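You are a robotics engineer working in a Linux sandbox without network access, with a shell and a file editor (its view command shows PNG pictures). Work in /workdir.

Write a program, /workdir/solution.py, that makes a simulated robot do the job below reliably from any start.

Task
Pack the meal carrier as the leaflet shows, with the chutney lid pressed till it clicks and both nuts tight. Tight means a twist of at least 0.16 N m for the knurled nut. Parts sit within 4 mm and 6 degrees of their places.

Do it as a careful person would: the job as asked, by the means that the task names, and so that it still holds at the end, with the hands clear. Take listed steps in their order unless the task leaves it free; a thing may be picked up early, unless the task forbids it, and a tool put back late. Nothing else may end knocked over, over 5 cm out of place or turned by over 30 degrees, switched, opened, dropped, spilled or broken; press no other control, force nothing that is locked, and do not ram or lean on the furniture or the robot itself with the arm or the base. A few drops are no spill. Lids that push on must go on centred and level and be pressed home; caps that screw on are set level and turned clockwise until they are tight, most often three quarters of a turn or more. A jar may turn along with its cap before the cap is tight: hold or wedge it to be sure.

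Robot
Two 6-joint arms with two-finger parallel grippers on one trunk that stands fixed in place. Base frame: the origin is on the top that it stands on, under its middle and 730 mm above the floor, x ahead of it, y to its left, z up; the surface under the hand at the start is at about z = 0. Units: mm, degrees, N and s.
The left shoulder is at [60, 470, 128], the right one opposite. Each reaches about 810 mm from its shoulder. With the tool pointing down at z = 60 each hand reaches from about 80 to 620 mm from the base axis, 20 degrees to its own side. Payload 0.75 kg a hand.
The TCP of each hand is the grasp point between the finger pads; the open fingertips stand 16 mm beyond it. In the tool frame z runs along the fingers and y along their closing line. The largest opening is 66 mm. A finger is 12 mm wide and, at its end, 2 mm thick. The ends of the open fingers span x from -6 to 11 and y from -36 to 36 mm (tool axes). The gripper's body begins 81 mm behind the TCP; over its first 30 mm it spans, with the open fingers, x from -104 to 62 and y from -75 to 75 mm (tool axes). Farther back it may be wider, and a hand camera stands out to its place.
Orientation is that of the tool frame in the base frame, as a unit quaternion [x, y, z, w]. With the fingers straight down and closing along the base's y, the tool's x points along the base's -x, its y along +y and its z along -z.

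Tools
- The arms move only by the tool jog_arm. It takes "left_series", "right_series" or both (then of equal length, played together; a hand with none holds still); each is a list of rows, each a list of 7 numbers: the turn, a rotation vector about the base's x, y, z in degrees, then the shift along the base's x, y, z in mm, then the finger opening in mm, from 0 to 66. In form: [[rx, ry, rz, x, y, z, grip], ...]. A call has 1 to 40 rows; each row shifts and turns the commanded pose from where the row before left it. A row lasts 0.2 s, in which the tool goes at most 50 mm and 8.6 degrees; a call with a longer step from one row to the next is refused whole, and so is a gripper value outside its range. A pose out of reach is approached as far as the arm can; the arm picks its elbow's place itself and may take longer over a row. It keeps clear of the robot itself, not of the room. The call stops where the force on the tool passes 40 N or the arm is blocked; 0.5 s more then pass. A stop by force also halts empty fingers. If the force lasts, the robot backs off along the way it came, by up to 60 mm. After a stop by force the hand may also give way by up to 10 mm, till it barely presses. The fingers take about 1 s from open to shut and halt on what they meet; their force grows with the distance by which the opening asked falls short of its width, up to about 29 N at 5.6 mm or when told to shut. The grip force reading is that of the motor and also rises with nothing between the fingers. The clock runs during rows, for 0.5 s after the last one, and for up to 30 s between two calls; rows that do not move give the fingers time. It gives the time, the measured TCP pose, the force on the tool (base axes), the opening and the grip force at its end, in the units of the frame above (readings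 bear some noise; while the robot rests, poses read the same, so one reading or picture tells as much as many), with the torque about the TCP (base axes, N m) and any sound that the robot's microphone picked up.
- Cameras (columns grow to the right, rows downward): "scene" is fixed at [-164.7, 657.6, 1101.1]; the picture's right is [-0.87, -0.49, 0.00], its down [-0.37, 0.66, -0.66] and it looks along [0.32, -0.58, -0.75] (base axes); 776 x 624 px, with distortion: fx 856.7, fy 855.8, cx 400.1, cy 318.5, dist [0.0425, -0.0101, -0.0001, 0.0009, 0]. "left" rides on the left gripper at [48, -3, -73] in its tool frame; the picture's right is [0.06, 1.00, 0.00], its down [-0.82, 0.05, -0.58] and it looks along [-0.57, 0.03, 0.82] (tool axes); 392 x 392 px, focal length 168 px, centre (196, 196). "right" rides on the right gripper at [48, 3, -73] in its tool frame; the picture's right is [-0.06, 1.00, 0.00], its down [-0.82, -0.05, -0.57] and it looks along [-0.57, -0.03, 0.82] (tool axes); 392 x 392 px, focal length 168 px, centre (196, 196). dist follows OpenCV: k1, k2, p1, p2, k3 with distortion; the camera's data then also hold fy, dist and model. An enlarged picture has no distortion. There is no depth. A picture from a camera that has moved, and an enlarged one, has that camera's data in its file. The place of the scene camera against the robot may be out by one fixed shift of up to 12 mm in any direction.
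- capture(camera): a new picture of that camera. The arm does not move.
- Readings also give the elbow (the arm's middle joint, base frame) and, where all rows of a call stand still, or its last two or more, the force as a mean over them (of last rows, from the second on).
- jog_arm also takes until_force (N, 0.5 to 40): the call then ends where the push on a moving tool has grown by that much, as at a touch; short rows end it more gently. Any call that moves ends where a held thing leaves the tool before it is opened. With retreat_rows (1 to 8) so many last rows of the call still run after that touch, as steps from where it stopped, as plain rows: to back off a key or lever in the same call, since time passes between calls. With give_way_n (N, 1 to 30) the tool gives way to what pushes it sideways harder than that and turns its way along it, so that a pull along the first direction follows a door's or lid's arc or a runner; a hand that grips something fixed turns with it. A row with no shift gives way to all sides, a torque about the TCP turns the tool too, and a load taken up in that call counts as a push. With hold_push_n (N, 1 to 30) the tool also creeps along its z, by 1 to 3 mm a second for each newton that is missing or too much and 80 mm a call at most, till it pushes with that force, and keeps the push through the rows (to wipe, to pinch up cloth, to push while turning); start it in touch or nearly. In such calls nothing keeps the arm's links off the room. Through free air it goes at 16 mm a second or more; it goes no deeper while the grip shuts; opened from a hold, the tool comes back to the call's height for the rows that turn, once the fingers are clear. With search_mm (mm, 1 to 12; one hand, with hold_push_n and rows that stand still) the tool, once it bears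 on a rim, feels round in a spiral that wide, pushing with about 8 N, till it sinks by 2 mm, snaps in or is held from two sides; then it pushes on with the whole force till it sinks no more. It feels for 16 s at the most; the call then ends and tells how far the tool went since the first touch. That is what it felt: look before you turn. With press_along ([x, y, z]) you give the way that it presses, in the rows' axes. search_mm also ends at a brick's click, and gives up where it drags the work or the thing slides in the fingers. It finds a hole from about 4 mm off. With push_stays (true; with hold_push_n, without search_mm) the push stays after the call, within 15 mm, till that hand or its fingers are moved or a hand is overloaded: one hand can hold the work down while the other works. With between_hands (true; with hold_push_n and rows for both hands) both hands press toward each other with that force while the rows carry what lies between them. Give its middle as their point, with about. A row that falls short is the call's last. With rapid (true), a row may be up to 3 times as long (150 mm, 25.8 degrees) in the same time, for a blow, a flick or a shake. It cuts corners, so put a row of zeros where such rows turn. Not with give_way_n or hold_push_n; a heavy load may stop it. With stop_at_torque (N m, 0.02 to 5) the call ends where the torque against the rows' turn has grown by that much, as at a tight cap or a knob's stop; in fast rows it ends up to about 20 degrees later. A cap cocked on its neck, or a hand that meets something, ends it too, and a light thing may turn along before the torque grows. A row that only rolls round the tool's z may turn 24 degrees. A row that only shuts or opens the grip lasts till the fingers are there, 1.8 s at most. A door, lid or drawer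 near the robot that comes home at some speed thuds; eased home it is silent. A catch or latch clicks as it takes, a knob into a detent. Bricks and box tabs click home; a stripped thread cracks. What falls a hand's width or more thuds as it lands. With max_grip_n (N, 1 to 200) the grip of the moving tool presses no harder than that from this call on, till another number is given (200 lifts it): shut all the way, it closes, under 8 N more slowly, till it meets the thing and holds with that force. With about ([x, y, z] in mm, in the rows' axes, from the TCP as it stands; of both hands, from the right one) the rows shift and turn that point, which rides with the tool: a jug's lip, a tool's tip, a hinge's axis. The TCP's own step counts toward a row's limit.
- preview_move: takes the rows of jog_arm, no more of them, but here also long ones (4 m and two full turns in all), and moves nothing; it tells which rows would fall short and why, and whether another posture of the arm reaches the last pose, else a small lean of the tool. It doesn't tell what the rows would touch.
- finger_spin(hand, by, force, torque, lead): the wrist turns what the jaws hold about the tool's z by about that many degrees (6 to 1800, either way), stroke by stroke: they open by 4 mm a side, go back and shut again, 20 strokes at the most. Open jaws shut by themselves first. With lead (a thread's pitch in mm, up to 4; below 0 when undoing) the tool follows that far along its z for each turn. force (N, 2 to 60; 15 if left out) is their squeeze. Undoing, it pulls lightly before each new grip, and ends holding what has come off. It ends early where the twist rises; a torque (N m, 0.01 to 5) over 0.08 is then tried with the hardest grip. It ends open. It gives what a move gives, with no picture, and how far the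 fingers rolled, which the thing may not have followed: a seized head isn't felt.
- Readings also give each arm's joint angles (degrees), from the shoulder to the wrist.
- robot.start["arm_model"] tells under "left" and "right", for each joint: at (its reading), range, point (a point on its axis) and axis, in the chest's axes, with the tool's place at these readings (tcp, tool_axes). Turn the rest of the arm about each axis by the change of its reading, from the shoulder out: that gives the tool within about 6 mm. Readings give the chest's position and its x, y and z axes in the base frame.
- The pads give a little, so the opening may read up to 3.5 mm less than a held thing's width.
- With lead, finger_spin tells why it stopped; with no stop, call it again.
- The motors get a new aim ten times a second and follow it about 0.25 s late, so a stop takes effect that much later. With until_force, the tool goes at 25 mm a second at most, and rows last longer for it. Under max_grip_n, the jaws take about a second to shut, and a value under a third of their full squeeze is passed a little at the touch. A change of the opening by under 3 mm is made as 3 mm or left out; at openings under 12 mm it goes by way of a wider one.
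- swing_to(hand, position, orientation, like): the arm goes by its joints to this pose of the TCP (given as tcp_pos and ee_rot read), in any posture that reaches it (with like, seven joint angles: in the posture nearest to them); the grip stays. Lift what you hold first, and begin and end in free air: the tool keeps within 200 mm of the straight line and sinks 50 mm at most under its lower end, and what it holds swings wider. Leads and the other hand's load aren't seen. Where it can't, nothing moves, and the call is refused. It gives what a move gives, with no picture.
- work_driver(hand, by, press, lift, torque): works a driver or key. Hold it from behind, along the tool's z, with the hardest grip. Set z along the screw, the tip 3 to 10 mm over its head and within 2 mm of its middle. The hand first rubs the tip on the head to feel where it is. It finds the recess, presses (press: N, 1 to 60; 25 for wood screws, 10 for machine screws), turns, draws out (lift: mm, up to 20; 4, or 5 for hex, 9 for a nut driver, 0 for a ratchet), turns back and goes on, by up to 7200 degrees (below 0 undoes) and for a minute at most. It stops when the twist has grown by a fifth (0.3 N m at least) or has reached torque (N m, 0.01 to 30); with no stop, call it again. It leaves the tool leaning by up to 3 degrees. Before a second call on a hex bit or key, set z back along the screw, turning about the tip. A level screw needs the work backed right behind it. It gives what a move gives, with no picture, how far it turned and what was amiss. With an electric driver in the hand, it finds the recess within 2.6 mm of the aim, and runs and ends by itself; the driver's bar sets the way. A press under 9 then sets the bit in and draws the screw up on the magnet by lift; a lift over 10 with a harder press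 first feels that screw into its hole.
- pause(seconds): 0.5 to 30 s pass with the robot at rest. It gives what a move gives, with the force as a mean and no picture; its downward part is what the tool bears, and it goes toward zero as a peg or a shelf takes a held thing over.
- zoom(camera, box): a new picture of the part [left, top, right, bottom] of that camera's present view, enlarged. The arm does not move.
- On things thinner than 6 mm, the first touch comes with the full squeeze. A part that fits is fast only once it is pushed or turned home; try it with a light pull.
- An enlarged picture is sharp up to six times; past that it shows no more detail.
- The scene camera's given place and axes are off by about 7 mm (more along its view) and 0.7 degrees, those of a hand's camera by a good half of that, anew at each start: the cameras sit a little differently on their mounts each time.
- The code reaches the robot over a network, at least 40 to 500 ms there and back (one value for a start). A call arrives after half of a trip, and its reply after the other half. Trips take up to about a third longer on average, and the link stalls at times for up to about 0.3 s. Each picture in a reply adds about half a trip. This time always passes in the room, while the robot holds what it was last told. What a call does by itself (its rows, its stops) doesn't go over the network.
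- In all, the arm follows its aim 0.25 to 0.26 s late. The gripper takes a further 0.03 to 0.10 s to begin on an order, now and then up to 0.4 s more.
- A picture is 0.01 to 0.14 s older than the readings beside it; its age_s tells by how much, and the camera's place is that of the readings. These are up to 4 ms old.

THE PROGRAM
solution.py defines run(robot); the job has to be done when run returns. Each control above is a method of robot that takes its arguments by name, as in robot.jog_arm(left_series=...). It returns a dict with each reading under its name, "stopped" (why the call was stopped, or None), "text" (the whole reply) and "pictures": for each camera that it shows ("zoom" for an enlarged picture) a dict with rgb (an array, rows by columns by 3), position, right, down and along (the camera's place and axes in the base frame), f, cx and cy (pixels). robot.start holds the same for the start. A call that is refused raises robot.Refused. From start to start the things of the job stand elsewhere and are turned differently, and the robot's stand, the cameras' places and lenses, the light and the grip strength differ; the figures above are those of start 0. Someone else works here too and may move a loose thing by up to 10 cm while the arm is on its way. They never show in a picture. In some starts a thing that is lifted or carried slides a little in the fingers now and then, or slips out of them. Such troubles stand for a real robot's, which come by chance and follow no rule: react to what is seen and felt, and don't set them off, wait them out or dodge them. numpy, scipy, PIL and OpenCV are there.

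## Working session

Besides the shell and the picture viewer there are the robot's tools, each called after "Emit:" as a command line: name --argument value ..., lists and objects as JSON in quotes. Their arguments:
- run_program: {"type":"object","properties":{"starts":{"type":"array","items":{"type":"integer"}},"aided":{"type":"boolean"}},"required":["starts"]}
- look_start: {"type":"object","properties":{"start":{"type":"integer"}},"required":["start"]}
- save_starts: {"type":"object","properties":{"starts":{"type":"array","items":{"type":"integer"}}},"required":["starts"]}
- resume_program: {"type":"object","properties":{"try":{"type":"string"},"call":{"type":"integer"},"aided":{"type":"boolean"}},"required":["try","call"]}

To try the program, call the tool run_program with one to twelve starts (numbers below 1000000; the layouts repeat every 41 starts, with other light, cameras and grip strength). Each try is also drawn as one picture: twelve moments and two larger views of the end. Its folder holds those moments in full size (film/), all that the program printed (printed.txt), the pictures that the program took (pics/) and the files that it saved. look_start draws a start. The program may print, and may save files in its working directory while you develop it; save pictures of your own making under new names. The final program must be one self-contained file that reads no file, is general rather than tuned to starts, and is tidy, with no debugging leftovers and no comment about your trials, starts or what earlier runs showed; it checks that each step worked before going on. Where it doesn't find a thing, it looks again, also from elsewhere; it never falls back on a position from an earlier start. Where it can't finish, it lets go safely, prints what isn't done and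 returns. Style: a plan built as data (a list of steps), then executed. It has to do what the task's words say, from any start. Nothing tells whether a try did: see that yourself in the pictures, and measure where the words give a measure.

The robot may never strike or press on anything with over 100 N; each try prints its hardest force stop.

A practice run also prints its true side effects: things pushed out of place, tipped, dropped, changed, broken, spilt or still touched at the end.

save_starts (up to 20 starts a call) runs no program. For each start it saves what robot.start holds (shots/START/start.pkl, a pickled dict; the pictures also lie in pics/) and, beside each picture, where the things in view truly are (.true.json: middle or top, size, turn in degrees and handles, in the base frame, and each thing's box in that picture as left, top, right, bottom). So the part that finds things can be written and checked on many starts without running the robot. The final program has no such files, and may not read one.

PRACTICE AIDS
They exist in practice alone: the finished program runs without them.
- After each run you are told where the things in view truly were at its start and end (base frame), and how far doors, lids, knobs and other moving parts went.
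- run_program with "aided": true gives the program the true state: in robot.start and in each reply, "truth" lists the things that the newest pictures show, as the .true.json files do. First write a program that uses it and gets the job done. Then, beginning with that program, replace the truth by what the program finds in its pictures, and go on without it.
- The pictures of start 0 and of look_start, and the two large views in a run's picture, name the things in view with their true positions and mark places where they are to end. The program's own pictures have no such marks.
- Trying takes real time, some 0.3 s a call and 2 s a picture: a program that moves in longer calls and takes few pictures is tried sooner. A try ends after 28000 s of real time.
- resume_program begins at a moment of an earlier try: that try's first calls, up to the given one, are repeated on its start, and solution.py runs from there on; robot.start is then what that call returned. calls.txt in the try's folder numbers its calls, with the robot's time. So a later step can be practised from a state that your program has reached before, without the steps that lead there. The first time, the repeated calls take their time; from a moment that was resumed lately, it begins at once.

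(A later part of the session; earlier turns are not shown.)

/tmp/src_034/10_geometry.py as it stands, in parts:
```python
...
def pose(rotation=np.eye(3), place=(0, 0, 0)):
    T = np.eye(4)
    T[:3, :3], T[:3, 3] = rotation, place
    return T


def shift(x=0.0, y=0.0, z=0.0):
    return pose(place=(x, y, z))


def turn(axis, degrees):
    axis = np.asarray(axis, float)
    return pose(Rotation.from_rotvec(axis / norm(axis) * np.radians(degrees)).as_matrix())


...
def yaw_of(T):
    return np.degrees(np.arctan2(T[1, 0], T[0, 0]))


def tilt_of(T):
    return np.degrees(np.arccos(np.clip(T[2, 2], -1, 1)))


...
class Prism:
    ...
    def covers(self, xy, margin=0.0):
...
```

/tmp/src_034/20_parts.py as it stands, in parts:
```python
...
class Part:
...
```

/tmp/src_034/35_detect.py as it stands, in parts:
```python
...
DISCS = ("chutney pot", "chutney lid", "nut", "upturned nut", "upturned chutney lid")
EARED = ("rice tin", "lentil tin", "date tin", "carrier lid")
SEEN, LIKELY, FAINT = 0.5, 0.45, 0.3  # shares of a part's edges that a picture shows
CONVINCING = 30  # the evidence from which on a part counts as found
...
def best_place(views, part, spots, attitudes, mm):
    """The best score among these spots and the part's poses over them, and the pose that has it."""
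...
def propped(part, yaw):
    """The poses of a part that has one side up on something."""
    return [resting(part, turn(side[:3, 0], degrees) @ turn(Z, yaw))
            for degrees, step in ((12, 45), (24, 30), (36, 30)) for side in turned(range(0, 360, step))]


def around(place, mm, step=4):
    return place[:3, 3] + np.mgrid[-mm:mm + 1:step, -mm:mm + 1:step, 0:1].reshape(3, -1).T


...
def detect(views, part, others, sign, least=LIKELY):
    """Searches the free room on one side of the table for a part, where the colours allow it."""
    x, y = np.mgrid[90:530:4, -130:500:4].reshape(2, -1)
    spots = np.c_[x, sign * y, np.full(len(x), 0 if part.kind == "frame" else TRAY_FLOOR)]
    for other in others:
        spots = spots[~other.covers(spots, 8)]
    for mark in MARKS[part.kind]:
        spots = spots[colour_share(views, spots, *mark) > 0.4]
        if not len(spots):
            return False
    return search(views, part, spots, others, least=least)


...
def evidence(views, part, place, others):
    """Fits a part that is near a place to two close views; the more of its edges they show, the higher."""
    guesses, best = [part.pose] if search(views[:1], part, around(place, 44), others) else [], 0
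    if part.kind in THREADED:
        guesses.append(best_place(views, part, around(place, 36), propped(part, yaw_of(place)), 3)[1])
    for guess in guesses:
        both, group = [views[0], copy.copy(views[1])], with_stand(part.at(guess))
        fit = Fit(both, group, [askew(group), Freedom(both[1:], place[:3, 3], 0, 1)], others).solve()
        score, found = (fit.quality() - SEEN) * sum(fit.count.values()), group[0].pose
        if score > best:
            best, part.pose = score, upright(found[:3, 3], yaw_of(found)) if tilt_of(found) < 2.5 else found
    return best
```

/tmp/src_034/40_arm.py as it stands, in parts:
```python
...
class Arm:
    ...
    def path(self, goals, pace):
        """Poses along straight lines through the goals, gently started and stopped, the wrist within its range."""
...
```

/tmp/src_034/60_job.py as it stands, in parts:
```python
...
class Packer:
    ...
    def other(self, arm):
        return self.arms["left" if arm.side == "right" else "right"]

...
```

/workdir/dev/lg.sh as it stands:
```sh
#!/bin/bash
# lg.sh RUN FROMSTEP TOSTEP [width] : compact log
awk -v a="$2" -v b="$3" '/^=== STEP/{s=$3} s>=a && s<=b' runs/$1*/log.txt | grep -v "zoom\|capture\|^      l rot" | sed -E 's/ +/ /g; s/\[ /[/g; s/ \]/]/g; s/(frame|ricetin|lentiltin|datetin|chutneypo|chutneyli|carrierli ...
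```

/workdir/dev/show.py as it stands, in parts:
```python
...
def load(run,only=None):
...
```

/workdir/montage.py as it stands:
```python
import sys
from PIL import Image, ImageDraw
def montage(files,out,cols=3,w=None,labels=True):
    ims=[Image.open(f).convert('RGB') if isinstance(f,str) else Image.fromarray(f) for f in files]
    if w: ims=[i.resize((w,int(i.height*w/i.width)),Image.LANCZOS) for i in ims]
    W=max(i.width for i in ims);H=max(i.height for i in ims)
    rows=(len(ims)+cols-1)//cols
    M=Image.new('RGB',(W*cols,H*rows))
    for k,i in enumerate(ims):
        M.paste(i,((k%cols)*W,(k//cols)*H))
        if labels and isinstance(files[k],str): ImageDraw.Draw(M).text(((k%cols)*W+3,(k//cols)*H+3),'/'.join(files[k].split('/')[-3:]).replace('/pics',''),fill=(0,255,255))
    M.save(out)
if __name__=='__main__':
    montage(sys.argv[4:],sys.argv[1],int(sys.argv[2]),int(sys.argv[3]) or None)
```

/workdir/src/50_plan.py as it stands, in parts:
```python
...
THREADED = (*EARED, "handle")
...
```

```bash
cd /workdir && cat src/50_plan.py src/60_job.py | tail -n +421
```

```text
            arm.opening = 0
            snug = arm.roll_to(yaw - 120, pace, max_grip_n=12, stop_at_torque=torque)
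            arm.opening = 36
            arm.roll_to(yaw, max_grip_n=200)
            strayed = difference(arm.pose, start)[3:]
            if snug or strayed[2] < -2 or norm(strayed) > 4.5:
                break
        return bool(snug)

    def tighten(self, arm):
        """Turns a snug nut on in small steps with the hardest grip; gives the highest twist that was reached."""
        arm.grip(0)
        width, highest = arm.width, 0.0
        for _ in range(14):
            arm.roll(3)
            torque = arm.torque()
            highest = max(highest, torque)
            if torque > TIGHT or torque < highest - 0.06 or arm.width < width - 0.8:
                break
        arm.grip(36)
        return highest

    # -- the actions of the plan

    def survey(self, arm, step):
        """Finds the parts on the arm's side, and calibrates the arm on them."""
        def calibrate():
            found = [*parts.values()]
            freedoms = [Freedom([view], view.eye, 3, 6) for view in views] + [sliding([part], 5, 3) for part in found]
            Fit(views, found, freedoms).refine()
            arm.calibrate(views, found)

        shots, views, parts = [], [], self.loose[arm.side]
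        for post in SURVEY[arm.side]:
            arm.go(post)
            shots.append((arm.picture(), arm.angles))
        arm.mount = arm.seen_mount = find_mount([picture for picture, _ in shots], arm.seen_mount, arm.width)
        for picture, angles in shots:
            views.append(arm.view(picture, angles))
            if parts:
                fitted(views[-1:], [*parts.values()], [Freedom(views[-1:], arm.pose[:3, 3], 2.5, 5)])
            for part in [Part(name) for name in ON_TRAYS[arm.side] if name not in parts]:
                if part.kind in LANDMARKS and detect(views[-1:], part, [*parts.values()], arm.sign):
                    parts[part.name] = part
            if parts:
                calibrate()
        for name in ON_TRAYS[arm.side]:
            part = parts.get(name, Part(name))
            if not detect(views, part, self.neighbours(arm, part), arm.sign):
                self.seek(arm, part)
            parts[name] = part
        calibrate()
        self.bench[arm.side] = np.mean([parts[name].pose[:3, 3] for name in ON_TRAYS[arm.side][:2]], axis=0)
        self.rims[arm.side] = find_rim(views, [part for part in parts.values() if part.kind != "frame"])
        if "spoon" in parts:
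            self.stand = Part("spoon stand", parts["spoon"].pose)

    def set_out(self, arm, step):
        """Stands the frame between the trays, where both hands reach all of it."""
        frame, other = self.loose[arm.side][step.part], self.other(arm)
        self.travel(other, SURVEY[other.side][0])
        low = 105 + max(part.pose[1, 3] for part in self.loose["right"].values() if part is not frame)
        high = min(part.pose[1, 3] for part in self.loose["left"].values()) - 138
        place = upright((225, np.clip(-40, low, high) if low < high else (low + high) / 2, 0), 180)
        self.fetch(arm, frame, [place])
        ends = [upright((*end[:2, 3], step.carry), yaw_of(end)) for end in (arm.pose @ arm.hold, place)]
        arm.go(*[blend(*ends, share) @ inv(arm.hold) for share in (0, 0.5, 1)], pace=20)
        arm.go(ends[1] @ inv(arm.hold), pace=10)
        arm.touch_down((place @ inv(arm.hold))[2, 3])
        frame.pose = upright((*(arm.pose @ arm.hold)[:2, 3], 0), yaw_of(arm.pose @ arm.hold))
        self.release(arm)
        self.withdraw(arm, 70)
        self.travel(other, self.post(other))
        for each in (arm, other):
            seen = frame.at(frame.pose)
            freedom = Freedom([seen], frame.pose[:3, 3], (0, 0, 2), (7, 7, 2))
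            quality = fitted([each.look(seen.outline(), 30)], [seen], [freedom]).quality()
            if quality < LIKELY or abs(wrap(yaw_of(seen.pose) - yaw_of(place))) > 12:
                raise Trouble("the frame does not stand where it was put")
            each.carrier = seen.pose
        self.packed[step.part] = frame.at(np.eye(4))
        del self.loose[arm.side][step.part]

    def put_on(self, arm, step):
        """Threads a part onto the rods, or sets it into its ring, pot or tube."""
        part = self.loose[arm.side][step.part]
        seat = self.line_up(arm, step, part)
        floor = step.seat[2] + max(step.aim, 0)
        for height in sorted({max(step.entry - depth, floor + 4) for depth in DEPTHS}, reverse=True):
            self.lower(arm, seat, height, 5 if height > step.entry - 30 else 8)
        arm.sink(arm.placing(seat, step.seat[2] + step.aim), 4)
        seen = self.watch(arm, part)
        if seen.pose[2, 3] > floor + 4:
            raise Trouble(f"the {part.name} did not go down to its place")
        self.release(arm)
        part.pose = shift(z=step.seat[2] - seen.pose[2, 3]) @ part.pose
        if not self.accept(arm, step, part):
            raise Trouble(f"the {part.name} does not sit in its place")

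    def press(self, arm, step):
        """Presses the lid home with the shut fingertips, harder each time till it has clicked."""
        lid = Part(step.part, arm.carrier @ self.packed[step.part].pose)

        def goal(rise):
            return hand(lid.pose[:3, 3] + (CAP_TOP + 16 + rise) * Z, yaw_of(arm.carrier)) @ shift(x=-3.5)

        arm.opening = 0
        self.travel(arm, goal(20))
        if not seated(self.watch(arm, lid), step):
            raise Trouble(f"the {step.part} does not sit on its pot")
        arm.reach(goal(3), 8, 1, (0, 0, 16))
        for force in (15, 22, 30):
            arm.jog([np.zeros(6)] * 10, hold_push_n=force)
            clicked = any("snap" in each.heard for each in self.arms.values())
            if clicked:
                break
        if not (self.accept(arm, step, lid) and (clicked or self.packed[step.part].pose[2, 3] < step.seat[2] + 0.8)):
            raise Trouble(f"the {step.part} did not click home")

    def screw_down(self, arm, step):
        """Runs a nut down its thread, slowly at the end, and tightens it against the measured twist."""
        nut = Part(step.part, arm.carrier @ self.packed[step.part].pose)

        def goal(yaw, rise=0):
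            return hand(nut.pose[:3, 3] + (21.5 + rise) * Z, yaw)

        yaw = min((yaw_of(arm.carrier) + 60 + half for half in HALF),
                  key=lambda start: max(arm.effort(goal(start)), arm.effort(goal(start - 120))))
        arm.renew_command()
        arm.opening = 40
        self.travel(arm, goal(yaw, 25))
        self.watch(arm, nut)
        arm.reach(goal(yaw, 14), 8, 1.5)
        snug, needed = False, TIGHT
        for _ in range(20):
            seen = self.watch(arm, nut)
            *aside, gap = seen.pose[:3, 3] - step.seat
            if norm(aside) > 3 or not -2 < gap < 10:
                raise Lost(f"the {step.part} is not on its thread")
            self.packed[step.part], snug = seen, snug and gap < 1.8
            for _ in range(3):
                arm.reach(goal(yaw) @ shift(x=-2.5 * snug), 5, 0.8, (0, 0, 10))
                if abs(difference(goal(yaw), arm.pose)[5]) < 2.2:
                    break
            if snug:
                torque, needed = self.tighten(arm), max(needed - 0.015, 0.2)
                if torque > needed and self.accept(arm, step, nut):
                    return
                snug = torque > 0.12
            elif gap > 1.6:
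                snug = self.wind(arm, yaw, int(min((gap - 1.2) / 0.39, 6)), 23, 0.15)
            else:
                snug = self.wind(arm, yaw, 4, 6, 0.08)
        raise Trouble(f"the {step.part} did not get tight")

    # -- carrying out the plan

    def clear_hand(self, arm):
        """Opens fingers that hold nothing loose and lifts them off whatever they are at."""
        if arm.held:
            arm.held.pose = arm.pose @ arm.hold
            self.release(arm)
        elif arm.opening == 0:
            arm.grip(min(arm.width + 9, OPEN))
        if arm.pose[2, 3] < CLEAR:
            arm.back_off(40)

    def put_back(self, arm, step):
        """Takes what the hand holds back to where it was picked up."""
        height = arm.source[2, 3] + step.carry + 15
        arm.go(raised(arm.pose, height), raised(arm.source, height), arm.source, pace=15)

    def recover(self, arm, step):
        """After a mishap, clears the hand and finds the part anew; tells whether the step is done even so."""
        if arm.held and self.holds(arm, arm.held):
            if step.part in ("frame", "spoon") or norm((arm.source - arm.carrier)[:2, 3]) < 100:
                return False
            self.put_back(arm, step)
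        self.clear_hand(arm)
        if step.part in self.packed:
            self.withdraw(arm)
            self.watch(arm, Part(step.part, arm.carrier @ self.packed[step.part].pose))
        part = self.loose[arm.side].get(step.part)
        if part is None:
            return False
        last = inv(arm.carrier) @ part.pose if self.packed else None
        if self.packed and norm(last[:2, 3] - step.seat[:2]) < 25:
            for guess in (upright(step.seat, yaw_of(last)), last):
                part.pose = arm.carrier @ guess
                with suppress(Lost):
                    return self.accept(arm, step, part)
        self.seek(arm, part)
        return False

    def perform(self, step):
        """Does one step of the plan, trying again after a mishap; tells whether it is done."""
        arm, action = self.arms[step.side], getattr(self, step.action.replace(" ", "_"))
        for attempt in range(ATTEMPTS):
            try:
                if not (attempt and self.recover(arm, step)):
                    action(arm, step)
                return True
            except (Trouble, self.robot.Refused) as error:
                print(f"{step.action} {step.part}: {error}")
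            if arm.knocks > 2:
                break
        return False

    def let_go(self, step):
        """Puts back what the hand still holds, and takes the hand clear."""
        arm = self.arms[step.side]
        with suppress(Trouble, self.robot.Refused):
            if arm.held and self.holds(arm, arm.held):
                self.put_back(arm, step)
        with suppress(Trouble, self.robot.Refused):
            self.clear_hand(arm)


def run(robot):
    packer = Packer(robot)
    for index, step in enumerate(PLAN):
        if not packer.perform(step):
            packer.let_go(step)
            print("Not done:", "; ".join(f"{each.action} {each.part}" for each in PLAN[index:]))
            return
    print("The meal carrier is packed.")
```

```bash
cd /workdir && cat dev/show.py && cat dev/resume.py && dev/lg.sh 035_start138 95 130 200 | head -60
```

```text
import sys;sys.path.insert(0,'/workdir/dev')
from lib import *
def records(d):
    f=open(d+'/views.pkl','rb')
    while True:
        try: e=pickle.load(f)
        except Exception: return
        yield from (e if isinstance(e,list) else [e])
def load(run,only=None):
    d=glob.glob(f'/workdir/runs/{run}*')[0] if not os.path.exists(run) else run
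    out={}
    for e in records(d):
        if only is not None and e['n'] not in only: continue
        v=View(dict(rgb=cv2.imdecode(e['png'],-1),f=e['f'],cx=e['cx'],cy=e['cy']),e['pose'],e['angles'])
        v.clear=np.unpackbits(e['clear'])[:v.clear.size].reshape(v.clear.shape)
        v.e=e;v.parts=[Part(n,T,k) for n,k,T,_,_ in e['fit']];out[e['n']]=v
    return out
if __name__=='__main__':
    V=load(sys.argv[1],[int(a.rstrip('r')) for a in sys.argv[4:]]);cols=int(sys.argv[2]);scale=float(sys.argv[3]);ims=[]
    for a in sys.argv[4:]:
        raw=a.endswith('r');v=V[int(a.rstrip('r'))]
        im=overlay(v,[] if raw else v.parts,scale);cv2.putText(im,a+v.e['side'][0],(4,16),0,.55,(255,0,255),2);ims.append(im)
    montage(ims,'/tmp/m.png',cols)
# resume.py RUN:STEP[:UNTIL[:CALL]] ... -> /tmp/resume.py ; with CALL the step begins with a recovery
import sys,glob,pickle,base64
out=[]
for a in sys.argv[1:]:
    a=a.split(':');d='/workdir/runs/'+a[0];st=pickle.load(open(d+'/states.pkl','rb'))[int(a[1])]
    st['until']=int(a[2]) if len(a)>2 else 99;st['recover']=len(a)>3
    if st['recover']: st['n']=int(a[3])
    st['clock']=float([l for l in open(d+'/log.txt') if l.startswith(' #') and ' t=' in l and int(l.split()[0][1:])<=st['n']][-1].split()[1][2:])
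    out.append(st);print(d,'call',st['n'],st['clock'])
open('/tmp/resume.py','w').write('\nRESUME=%r\n'%base64.b64encode(pickle.dumps(out)).decode())
```

```bash
cd /workdir && python dev/show.py 035_start138 3 1 104 106 112 && cat runs/035_start138/printed.txt | head -20
```

```text
put on lentil tin: the right arm was stopped (stopped in row 9 (right hand): the held thing left the tool; the commanded pose is now the measured one)
put on lentil tin: the lentil tin was not found
put on lentil tin: the lentil tin was not found
put on lentil tin: the lentil tin was not found
put on lentil tin: the lentil tin was not found
put on lentil tin: the lentil tin was not found
Not done: put on lentil tin; put on date tin; put on chutney pot; put on chutney lid; press chutney lid; put on carrier lid; put on handle; put on first nut; screw down first nut; put on second nut; screw down second nut; put on spoon
calls 202 pics 84 cpu 117
```

View /tmp/m.png

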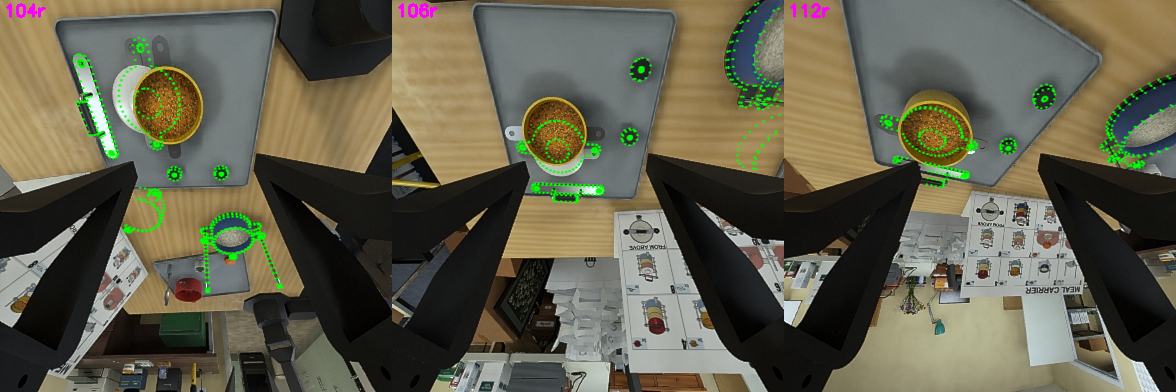

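```bash
cd /workdir && cat dev/lg.sh; grep -n "" runs/035_start138/log.txt | sed -n 150,200p | cut -c1-220; cat dev/lib.py | head -40
```

```text
#!/bin/bash
# lg.sh RUN FROMSTEP TOSTEP [width] : compact log
awk -v a="$2" -v b="$3" '/^=== STEP/{s=$3} s>=a && s<=b' runs/$1*/log.txt | grep -v "zoom\|capture\|^      l rot" | sed -E 's/ +/ /g; s/\[ /[/g; s/ \]/]/g; s/(frame|ricetin|lentiltin|datetin|chutneypo|chutneyli|carrierli)=/\1=/g; s/ricetin/ri/g; s/lentiltin/le/g; s/datetin/da/g; s/carrierli/lid/g; s/chutneypo/pot/g; s/chutneyli/cap/g; s/frame=/fr=/g; s/handle=/ha=/g; s/=0\././g; s/ jog//; s/\.0([],])/\1/g' | cut -c1-${4:-230}
150: #81 t=206 jog l 3  [231.7, 12.2, 55.5] F [1.2, -3.4, -2.0] w 3.1 32.5   
151:reach 1 calls within 0.8 miss [ 0.   0.3 -0.3  0.6] lean 1.1
152: #82 t=208 jog l 5  [231.6, 13.4, 51.9] F [0.9, -1.1, 0.0] w 3.1 33.0   
153: #83 zoom right [124, 29, 258, 163] 
154: #84 capture left 
155:watch rice tin [ 0.1 -0.9  5.5] tilt [ 0.5 -1. ] yaw 179.8 | r:frame=0.90/509 r:ricetin=0.85/474 l:frame=0.68/130 l:ricetin=0.76/154
156:      truth [ 0.2 -1.6  5. ] tilt 0 yaw -180.0
157:      l rot [-0.3 -0.  -0. ] mm [0.1 0.6 0.2] r rot [0. 0. 0.] mm [-0.   0.1 -0.1] slip rot [-0.5  0.4 -0.2] mm [-0.3 -0.   0.1]
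158: #85 t=210 jog l 2 {'max_grip_n': 200} [231.4, 12.6, 52.2] F [1.3, -2.6, -0.2] w 12.0 0.0   [0.06, 0.04, -0.01]
159: #86 t=212 jog l 6  [231.7, 11.4, 81.1] F [-1.3, 1.1, -1.2] w 12.2 0.1   
160: #87 t=220 jog l 37  [225.8, 119.8, 269.4] F [-0.3, 2.1, 0.2] w 66.0 0.1   
161: #88 zoom right [124, 29, 258, 163] 
162: #89 zoom left [122, 6, 279, 163] 
163:watch rice tin [ 0.3 -1.3  5.2] tilt [-0. -0.] yaw -179.9 | r:frame=0.90/564 r:ricetin=0.86/498 l:frame=0.83/528 l:ricetin=0.90/419
164:      truth [ 0.2 -1.6  5. ] tilt 0 yaw -180.0
165:      l rot [ 0.  -0.6  0.1] mm [-1.   1.6 -0.2] r rot [-0.1 -0.  -0. ] mm [-0.   0.2  0.1] 
166:=== STEP 4 put on lentil tin from call 89 cpu 89 wall 631 rss 294
167:grip lentil tin [ 283.3 -360.8   50. ] tilt [0. 0.] yaw -95.1 crowding 0.00 effort 0.87
168: #90 t=226 jog r 16  [285.7, -354.0, 149.0] F [3.1, 1.1, -0.1] w 66.0 0.0   
169: #91 zoom right [136, 0, 359, 223] 
170:locate lentil tin True r:lentiltin=0.90/431 rot [0.  0.  0.1] mm [ 0.3  0.3 -0.3] at [ 232.8 -359.     3.7] tilt [0. 0.] yaw -95.0
171: #92 t=228 jog r 7  [284.2, -354.4, 84.1] F [2.8, 2.0, -0.2] w 22.3 0.0   
172:reach 1 calls within 2 miss [ 0.1  0.5 -0.3  0.8] lean 0.4
173: #93 zoom right [119, 0, 392, 273] 
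174:locate lentil tin True r:lentiltin=0.77/314 rot [0.  0.  0.2] mm [ 0.1  0.8 -0.1] at [ 232.9 -358.1    3.6] tilt [0. 0.] yaw -94.8
175: #94 t=231 jog r 8  [283.4, -354.3, 48.7] F [1.4, 0.9, -1.1] w 22.3 0.0   
176: #95 t=232 jog r 3  [285.3, -353.7, 48.9] F [0.4, -0.5, -1.8] w 22.3 0.0   
177:reach 2 calls within 1.2 miss [ 0.2 -0.2 -0.4  1. ] lean 0.2
178: #96 zoom right [77, 0, 392, 315] 
179:locate lentil tin True r:lentiltin=0.77/236 rot [0.  0.  1.6] mm [ 0.   0.5 -0.1] at [ 232.9 -357.6    3.5] tilt [0. 0.] yaw -93.2
180: #97 t=234 jog r 4  [285.5, -352.7, 49.5] F [2.8, 1.1, -1.3] w 22.3 0.0   
181:reach 1 calls within 1.2 miss [ 0.1 -0.4  0.6  0.3] lean 0.6
182: #98 t=236 jog r 2 {'max_grip_n': 200} [285.4, -352.7, 49.5] F [2.1, 0.0, -0.3] w 3.1 33.4   [0.06, 0.04, 0.04]
183: #99 t=238 jog r 8  [284.7, -352.6, 86.2] F [-1.7, -0.8, -3.0] w 3.1 32.6   
184: #100 t=240 jog r 30  [285.2, -351.4, 229.3] F [0.2, -0.4, -1.9] w 0.0 23.2 STOP stopped in row 9 (right hand): the held thing left the tool; the commanded pose is now the measured one ['stopped in row 9 (right hand)
185:TROUBLE Trouble('the right arm was stopped (stopped in row 9 (right hand): the held thing left the tool; the commanded pose is now the measured one)')
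186:RECOVER
187: #101 t=242 jog r 2 {'max_grip_n': 200} [285.2, -351.5, 229.4] F [0.2, 0.1, 0.3] w 12.0 0.1   [0.1, -0.04, 0.04]
188: #102 t=244 jog r 9  [286.2, -350.5, 266.4] F [0.8, -0.3, -1.8] w 12.0 0.1   
189: #103 t=246 jog r 3  [285.9, -351.0, 268.2] F [0.8, -0.9, 0.2] w 66.0 0.0   
190: #104 capture right 
191:detect lentil tin 1 False 0.3s  
192: #105 t=252 jog r 21  [300.5, -297.1, 267.2] F [0.5, 0.9, 0.2] w 66.0 0.0   
193: #106 capture right 
194:detect lentil tin 2 True 0.4s [ 446.2 -150.7    4. ] tilt [0. 0.] yaw -135.0 err [113. 208.] -42
195: #107 t=256 jog r 12  [446.7, -144.0, 225.0] F [-4.6, -3.3, -3.2] w 66.0 0.0   
196: #108 zoom right [133, 43, 256, 166] 
197: #109 t=258 jog r 7  [447.8, -245.1, 229.1] F [-0.4, -0.3, -0.9] w 66.0 0.0   
198: #110 zoom right [198, 82, 301, 185] 
199:evidence lentil tin 0  [([333.0, -359.0, 35.0], 13, -93.0)]
200: #111 t=263 jog r 15  [206.1, -330.3, 206.5] F [0.1, -0.3, -0.3] w 66.0 0.1   
import glob,sys,pickle,os
_root='/workdir'
sys.path.insert(0,_root)
for _f in sorted(glob.glob(_root+'/src/*.py')): exec(compile(open(_f).read(),_f,'exec'))
from montage import montage
np.set_printoptions(precision=2,suppress=True,linewidth=200)
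KIND={'meal carrier frame':'frame','rice meal tin':'rice tin','lentil meal tin':'lentil tin','date meal tin':'date tin','meal carrier lid':'carrier lid','carrying handle':'handle','chutney pot':'chutney pot','chutney lid':'chutney lid','knurled nut':'nut','carrier spoon':'spoon'}
def true_parts(truth):
    out=[]
    for t in truth:
        if t['name'] not in KIND: continue
        T=upright([*t['centre'][:2],t['foot_top_z'][0]],t['yaw'])
        if 'frame' in t['name']: T=T@shift(y=13.6)
        out.append(Part(KIND[t['name']],place=T))
    return out
def overlay(view,parts,scale=1.5,screens=(),col=(0,255,0)):
    im=cv2.resize(view.rgb,None,fx=scale,fy=scale,interpolation=cv2.INTER_CUBIC)
    if not parts: return im
    f=Fit([view],parts,[Freedom([view],view.eye,1,1)],screens)
    for _,_,px,_,_ in f.samples(4):
        for u in px: cv2.circle(im,(int((u[0]*scale-.5)*16),int((u[1]*scale-.5)*16)),9,col,-1,cv2.LINE_AA,4)
    return im
def tool_read(r,h): return pose(Rotation.from_quat(r[h+'_ee_rot']).as_matrix(),r[h+'_tcp_pos'])
def plot(Y,title='',w=450,h=300):
    Y=np.array(Y,float).reshape(len(Y),-1);im=np.full((h,w,3),255,np.uint8);lo,hi=Y.min(),Y.max();hi+=1e-9
    fy=lambda y:int(h-12-(y-lo)/(hi-lo)*(h-36));st=10**np.floor(np.log10((hi-lo)/2));st*=2 if (hi-lo)/st>10 else 1
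    for g in np.arange(np.ceil(lo/st),hi/st)*st: cv2.line(im,(0,fy(g)),(w,fy(g)),(215,215,215));cv2.putText(im,'%.3g'%g,(0,fy(g)),0,.35,(0,0,0))
    for y,c in zip(Y.T,[(0,0,220),(230,120,0),(0,160,0),(220,0,0),(150,0,200),(100,100,100)]):
        P=np.array([(int(30+i*(w-40)/max(1,len(y)-1)),fy(v)) for i,v in enumerate(y)]);cv2.polylines(im,[P],False,c,1,cv2.LINE_AA)
        for p in P: cv2.circle(im,tuple(map(int,p)),2,c,-1)
    cv2.putText(im,title,(30,14),0,.45,(0,0,0));return im
```

```bash
cd /workdir && python - <<'E'
import re
p='src/35_detect.py';s=open(p).read()
s=s.replace('''EARED = ("rice tin", "lentil tin", "date tin", "carrier lid")
''','''TINS = ("rice tin", "lentil tin", "date tin")
EARED = (*TINS, "carrier lid")
''')
s=s.replace('''    for other in others:
        spots = spots[~other.covers(spots, 8)]
''','''    for other in others:
        if part.kind not in EARED or other.kind in ("frame", *TINS):  # a wide part may lie on top of a low one
            spots = spots[~other.covers(spots, 8)]
''')
s=s.replace('''    if part.kind in THREADED:
        guesses.append(best_place(views, part, around(place, 36), propped(part, yaw_of(place)), 3)[1])
''','''    if part.kind in THREADED:
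        guesses.append(best_place(views, part, around(place, 36), propped(part, yaw_of(place)), 3)[1])
    if part.kind in EARED and any(other.covers(around(place, 16, 8), 0).any() for other in others):
        guesses.append(best_place(views, part, around(place, 36), [shift(z=15) @ turn(Z, yaw_of(place))], 3)[1])
''')
open(p,'w').write(s)
E
grep -n '"tin" in' src/*.py
cat > /tmp/t138.py <<'E'
import sys;sys.path.insert(0,'/workdir/dev')
from show import *
V=load('035_start138',[104,106,112])
for ns in ([104],[104,106],[106,112]):
    views=[V[n] for n in ns]
    others=[p for p in views[-1].parts if p.name!='lentil tin']
    print([(p.name,p.pose[:3,3].round()) for p in others])
    g=Part('lentil tin')
    ok=detect(views,g,others,-1,FAINT)
    print(ns,ok,g.pose[:3,3] if ok else None, yaw_of(g.pose) if ok else None)
    if ok and len(views)==2:
        h=Part('lentil tin');print(evidence(views,h,g.pose,others),h.pose[:3,3],tilt_of(h.pose),yaw_of(h.pose))
E
python /tmp/t138.py
```

```text
src/60_job.py:36:    return np.array([(*rod, EAR * ("tin" in part.kind)) for rod in RODS] if part.kind in THREADED else [(0, 0, 0)])
src/60_job.py:194:        return abs(arm.width - HANDLING[part.kind].width) < (1.6 if "tin" in part.kind else 2.5)
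[('carrier lid', array([ 367., -371.,    4.])), ('first nut', array([ 349., -233.,    4.])), ('second nut', array([ 249., -224.,    4.])), ('handle', array([ 462., -364.,    4.])), ('frame', array([228., -40.,   3.])), ('rice tin', array([228., -38.,   8.]))]
[104] True [ 330.21 -363.99    4.  ] -93.39118760354192
[('carrier lid', array([ 367., -371.,    4.])), ('first nut', array([ 349., -233.,    4.])), ('second nut', array([ 249., -224.,    4.])), ('handle', array([ 462., -364.,    4.])), ('frame', array([228., -40.,   3.])), ('rice tin', array([228., -38.,   8.]))]
[104, 106] True [ 330.07 -363.86    4.  ] -93.38665489039288
155.40340022435265 [ 332.13 -365.01   14.55] 7.772909793514342 -93.88891350914419
[('carrier lid', array([ 367., -371.,    4.])), ('first nut', array([ 349., -233.,    4.])), ('second nut', array([ 249., -224.,    4.])), ('handle', array([ 462., -364.,    4.])), ('frame', array([228., -40.,   3.])), ('rice tin', array([228., -38.,   8.]))]
[106, 112] True [ 330.46 -363.99    4.  ] -92.81431044211247
165.2426944397334 [ 334.66 -365.19   15.28] 13.098690786624097 -93.87745489998828
```

```bash
cd /workdir && sed -i 's/EAR \* ("tin" in part.kind)/EAR * (part.kind in TINS)/; s/(1.6 if "tin" in part.kind else 2.5)/(1.6 if part.kind in TINS else 2.5)/' src/60_job.py && sed -n 36p src/60_job.py | wc -c && python dev/resume.py 035_start138:4:11:100 && ./build.sh dev /tmp/resume.py && cat build.sh
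```

```text
115
/workdir/runs/035_start138 call 100 240.0
#!/bin/bash
# build.sh final | build.sh dev [extra files]
cd /workdir
if [ "$1" = final ]; then cat src/*.py > solution.py; else shift; cat src/*.py "$@" dev/hooks.py > solution.py; fi
python -c "compile(open('solution.py').read(),'s','exec')"
```

Emit:
resume_program --try "035_start138" --call 100 --aided true

```text
start 138: the program ran to its end; ended at 789 s after 334 calls; force stops 0; side effects: none; picture: runs/036_start138/film.png
truly, at the start (base frame, mm): meal carrier frame middle [352.0, -59.0, 84.0], turned -84.0 degrees; rice meal tin middle [238.0, 240.0, 25.0], turned -81.0 degrees; lentil meal tin middle [235.0, -356.0, 25.0], turned -95.0 degrees; date meal tin middle [386.0, 263.0, 25.0], turned -81.0 degrees; chutney pot middle [327.0, 117.0, 17.0], turned -81.0 degrees; meal carrier lid middle [369.0, -367.0, 12.0], turned -95.0 degrees; carrying handle middle [464.0, -359.0, 28.0], turned -95.0 degrees; carrier spoon middle [432.0, 128.0, 67.0], turned -81.0 degrees; chutney lid middle [229.0, 102.0, 12.0], turned -81.0 degrees; knurled nut middle [250.0, -222.0, 12.0], turned -95.0 degrees; knurled nut middle [350.0, -230.0, 12.0], turned -95.0 degrees; meal tin tray middle [317.0, 217.0, 17.0], turned -81.0 degrees; meal carrier leaflet middle [627.0, -35.0, 133.0], turned -88.0 degrees; carrier parts tray middle [332.0, -329.0, 6.0], turned -95.0 degrees
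truly, at the end (base frame, mm): meal carrier frame middle [227.0, -25.0, 84.0], turned -179.0 degrees; rice meal tin middle [227.0, -37.0, 26.0], turned 2.0 degrees; lentil meal tin middle [228.0, -37.0, 68.0], turned -179.0 degrees; date meal tin middle [227.0, -39.0, 110.0], turned 1.0 degrees; chutney pot middle [228.0, -38.0, 106.0], turned -51.0 degrees; meal carrier lid middle [228.0, -40.0, 139.0], turned 1.0 degrees; carrying handle middle [227.0, -39.0, 171.0], turned -178.0 degrees; carrier spoon middle [432.0, 128.0, 67.0], turned -81.0 degrees; chutney lid middle [228.0, -38.0, 122.0], turned -82.0 degrees; knurled nut middle [300.0, -36.0, 166.0], turned -154.0 degrees; meal tin tray middle [317.0, 217.0, 17.0], turned -81.0 degrees; carrier parts tray middle [332.0, -328.0, 6.0], turned -95.0 degrees
put on lentil tin: resumed
put on lentil tin: the right arm was stopped (stopped in row 8 (right hand): the held thing left the tool; the commanded pose is now the measured one)
put on date tin: the left arm was stopped (stopped in row 8 (left hand): the held thing left the tool; the commanded pose is now the measured one)
The meal carrier is packed.
calls 434 pics 134 cpu 79
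```

```bash
cd /workdir && grep -n "TROUBLE\|RECOVER\|detect\|evidence\|^grip\|locate\|STEP\|STOP" runs/036_start138/log.txt | cut -c1-200 | head -60
```

```text
2:RECOVER
7:detect lentil tin 1 True 0.3s [ 330.  -364.2    4. ] tilt [0. 0.] yaw -93.5 err [-3. -5.] -0
12:evidence lentil tin 186 [ 334.4 -365.1   14. ] tilt [-12.7   2.6] yaw -93.7 [([333.0, -359.0, 35.0], 13, -93.0)]
13:=== STEP 4 put on lentil tin from call 108 cpu 4 wall 330 rss 198
14:grip lentil tin [ 373.7 -362.9   70.1] tilt [12.7 -2.6] yaw -93.7 crowding 0.00 effort 0.82
17:locate lentil tin True r:lentiltin=0.83/426 rot [-0.   0.2  0. ] mm [0.6 1.2 0.2] at [ 335.  -363.9   14.2] tilt [-12.5   2.6] yaw -93.7
22:locate lentil tin True r:lentiltin=0.73/309 rot [0.  0.1 0.1] mm [-0.4  0.8 -0. ] at [ 334.7 -363.1   14.2] tilt [-12.4   2.5] yaw -93.6
27:locate lentil tin True r:lentiltin=0.67/242 rot [-0.3 -0.1  0.9] mm [ 0.2 -0.2  0.3] at [ 334.9 -363.3   14.5] tilt [-12.5   2.6] yaw -92.7
31: #119 t=276 jog r 8  [375.9, -354.5, 110.1] F [-0.9, -0.3, -0.2] w 0.0 25.9 STOP stopped in row 8 (right hand): the held thing left the tool; the commanded pose is now the measured one ['stopped in
32:TROUBLE Trouble('the right arm was stopped (stopped in row 8 (right hand): the held thing left the tool; the commanded pose is now the measured one)')
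33:RECOVER
38:detect lentil tin 1 True 0.3s [ 340.3 -360.2    4. ] tilt [0. 0.] yaw -99.1 err [-6. -4.] -0
43:evidence lentil tin 212 [ 349.  -362.2   15.9] tilt [-15.    4.5] yaw -99.1 [([346.0, -356.0, 38.0], 16, -99.0)]
44:=== STEP 4 put on lentil tin from call 127 cpu 8 wall 377 rss 198
45:grip lentil tin [ 385.7 -362.9   73.8] tilt [15.  -4.5] yaw -99.1 crowding 0.00 effort 0.81
48:locate lentil tin True r:lentiltin=0.83/415 rot [-0.1  0.2  0.1] mm [0.  1.3 0.7] at [ 349.  -360.9   16.6] tilt [-14.8   4.5] yaw -99.0
52:locate lentil tin True r:lentiltin=0.76/303 rot [0.2 0.  0.1] mm [-0.3  0.1  0. ] at [ 348.8 -360.8   16.6] tilt [-14.8   4.3] yaw -99.0
57:locate lentil tin True r:lentiltin=0.67/233 rot [-0.3 -0.1 -0.5] mm [0.4 0.3 0. ] at [ 349.2 -360.5   16.7] tilt [-14.9   4.7] yaw -99.5
123:=== STEP 5 put on date tin from call 169 cpu 17 wall 490 rss 198
124:grip date tin [436.5 257.3  50. ] tilt [0. 0.] yaw 97.5 crowding 0.00 effort 0.62
127:locate date tin True l:datetin=0.82/564 rot [ 0.   0.  -0.2] mm [-0.8 -0.2 -0. ] at [385.  253.4   4. ] tilt [0. 0.] yaw -82.7
132:locate date tin True l:datetin=0.66/464 rot [ 0.   0.  -0.1] mm [ 0.3 -0.2 -0.1] at [385.3 253.2   3.9] tilt [0. 0.] yaw -82.8
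137:locate date tin True l:datetin=0.72/349 rot [0.  0.  1.8] mm [ 0.2 -0.3 -0.2] at [385.5 253.    3.7] tilt [0. 0.] yaw -80.9
141: #180 t=378 jog l 8  [439.1, 268.8, 85.4] F [2.6, -0.1, -0.4] w 0.0 25.3 STOP stopped in row 8 (left hand): the held thing left the tool; the commanded pose is now the measured one ['stopped in ro
142:TROUBLE Trouble('the left arm was stopped (stopped in row 8 (left hand): the held thing left the tool; the commanded pose is now the measured one)')
143:RECOVER
148:detect date tin 1 True 0.3s [395.8 254.9   4. ] tilt [0. 0.] yaw -81.8 err [-1. -8.] -2
153:evidence date tin 296 [396.3 253.8   3. ] tilt [0. 0.] yaw -81.7 [([397.0, 263.0, 25.0], 0, -80.0)]
154:=== STEP 5 put on date tin from call 188 cpu 22 wall 534 rss 208
155:grip date tin [446.9 258.2  49. ] tilt [0. 0.] yaw 98.3 crowding 0.00 effort 0.61
158:locate date tin True l:datetin=0.80/562 rot [ 0.  0. -0.] mm [-0.9  0.2  0.9] at [395.4 254.    3.9] tilt [0. 0.] yaw -81.8
163:locate date tin True l:datetin=0.64/465 rot [ 0.   0.  -0.1] mm [ 0.5 -0.1 -0.1] at [395.9 253.8   3.8] tilt [0. 0.] yaw -81.9
168:locate date tin True l:datetin=0.72/346 rot [ 0.   0.  -0.4] mm [ 0.5 -0.7  0.1] at [396.4 253.2   3.9] tilt [0. 0.] yaw -82.3
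238:=== STEP 6 put on chutney pot from call 235 cpu 34 wall 636 rss 208
239:grip chutney pot [324.4 109.4  35.8] tilt [ -9.8 -17. ] yaw 60.0 crowding 0.00 effort 0.66
242:locate chutney pot True l:chutneypo=0.67/349 rot [ 0.  0. -0.] mm [-0.8 -1.3 -3. ] at [322.9 106.9   1. ] tilt [0. 0.] yaw -120.0
247:locate chutney pot True l:chutneypo=0.68/451 rot [ 0.   0.  -0.1] mm [-0.  -0.4  2. ] at [322.9 106.5   3.1] tilt [0. 0.] yaw -120.2
251:locate chutney pot True l:chutneypo=0.68/494 rot [0.  0.  0.2] mm [ 0.2 -0.4  0.9] at [323.1 106.1   3.9] tilt [0. 0.] yaw -120.0
303:=== STEP 7 put on chutney lid from call 271 cpu 42 wall 717 rss 208
304:grip chutney lid [223.7  96.6  27.8] tilt [ -0.  -19.6] yaw 90.0 crowding 0.00 effort 0.73
307:locate chutney lid True l:chutneyli=0.97/204 rot [ 0.  0. -0.] mm [ 1.1 -0.9  2. ] at [224.8  94.4   6. ] tilt [0. 0.] yaw -90.0
312:locate chutney lid True l:chutneyli=0.97/304 rot [0.  0.  1.5] mm [-0.5 -0.5 -0.4] at [224.2  93.9   5.6] tilt [0. 0.] yaw -88.5
317:locate chutney lid True l:chutneyli=0.97/320 rot [0.  0.  0.1] mm [ 0.3 -0.4 -0. ] at [224.5  93.4   5.6] tilt [0. 0.] yaw -88.5
359:=== STEP 8 press chutney lid from call 302 cpu 49 wall 789 rss 208
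379:=== STEP 9 put on carrier lid from call 314 cpu 51 wall 827 rss 208
380:grip carrier lid [ 369.6 -371.5   25.5] tilt [0. 0.] yaw 174.8 crowding 0.00 effort 0.76
383:locate carrier lid True r:carrierli=0.94/486 rot [0.  0.  1.8] mm [ 9.1 -0.5  0.4] at [ 375.7 -371.7    4.4] tilt [0. 0.] yaw -93.4
389:locate carrier lid True r:carrierli=0.95/450 rot [0.  0.  0.1] mm [ 0.5  0.8 -0.5] at [ 376.2 -370.9    3.9] tilt [0. 0.] yaw -93.2
394:locate carrier lid True r:carrierli=0.96/381 rot [0. 0. 0.] mm [ 0.3  0.5 -0.1] at [ 376.5 -370.4    3.8] tilt [0. 0.] yaw -93.2
452:=== STEP 10 put on handle from call 354 cpu 61 wall 944 rss 208
453:grip handle [ 462.2 -361.5   51. ] tilt [0. 0.] yaw -95.2 crowding 0.00 effort 0.66
456:locate handle True r:handle=0.91/323 rot [0.  0.  0.1] mm [-0.3  0.4  0.1] at [ 461.7 -364.1    4.1] tilt [0. 0.] yaw 84.9
462:locate handle True r:handle=0.94/344 rot [0.  0.  0.1] mm [-0.3  0.1 -0.3] at [ 461.3 -364.     3.9] tilt [0. 0.] yaw 85.0
467:locate handle True r:handle=0.94/302 rot [0.  0.  0.1] mm [0.1 0.2 0.3] at [ 461.4 -363.8    4.2] tilt [0. 0.] yaw 85.1
538:=== STEP 11 put on first nut from call 403 cpu 73 wall 1077 rss 208
539:grip nut [ 348.7 -233.4   24. ] tilt [0. 0.] yaw -119.9 crowding 0.00 effort 0.69
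542:locate first nut True r:firstnut=0.85/174 rot [ 0.  0. -0.] mm [0.3 0.  1.2] at [ 349.  -233.4    5.2] tilt [0. 0.] yaw 60.0
547:locate first nut True r:firstnut=0.76/304 rot [ 0.   0.  -0.2] mm [-0.8  1.  -0.5] at [ 348.2 -232.4    4.8] tilt [0. 0.] yaw 59.9
552:locate first nut True r:firstnut=0.77/325 rot [0. 0. 0.] mm [-0.  -0.   0.3] at [ 348.2 -232.4    5.1] tilt [0. 0.] yaw 59.9
```

View /workdir/runs/036_start138/film.png

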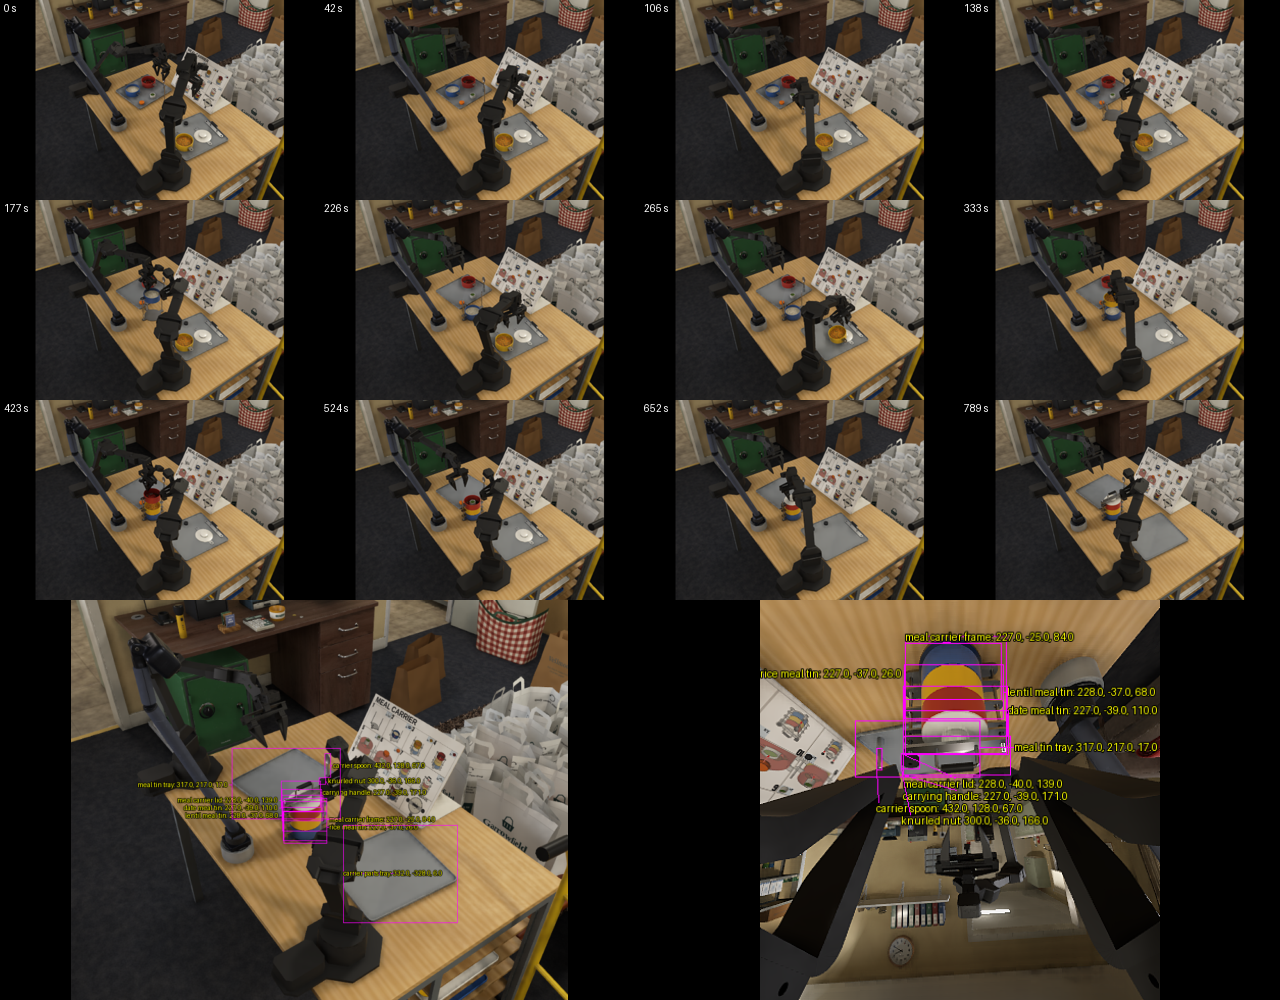

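```bash
cd /workdir && ./build.sh final && cp solution.py /tmp/solution_036.py && rm -rf /tmp/src_036 && cp -r src /tmp/src_036 && ./build.sh dev && df -h /workdir | tail -1
```

```text
/dev/vda        252G   15G   67G  18% /
```

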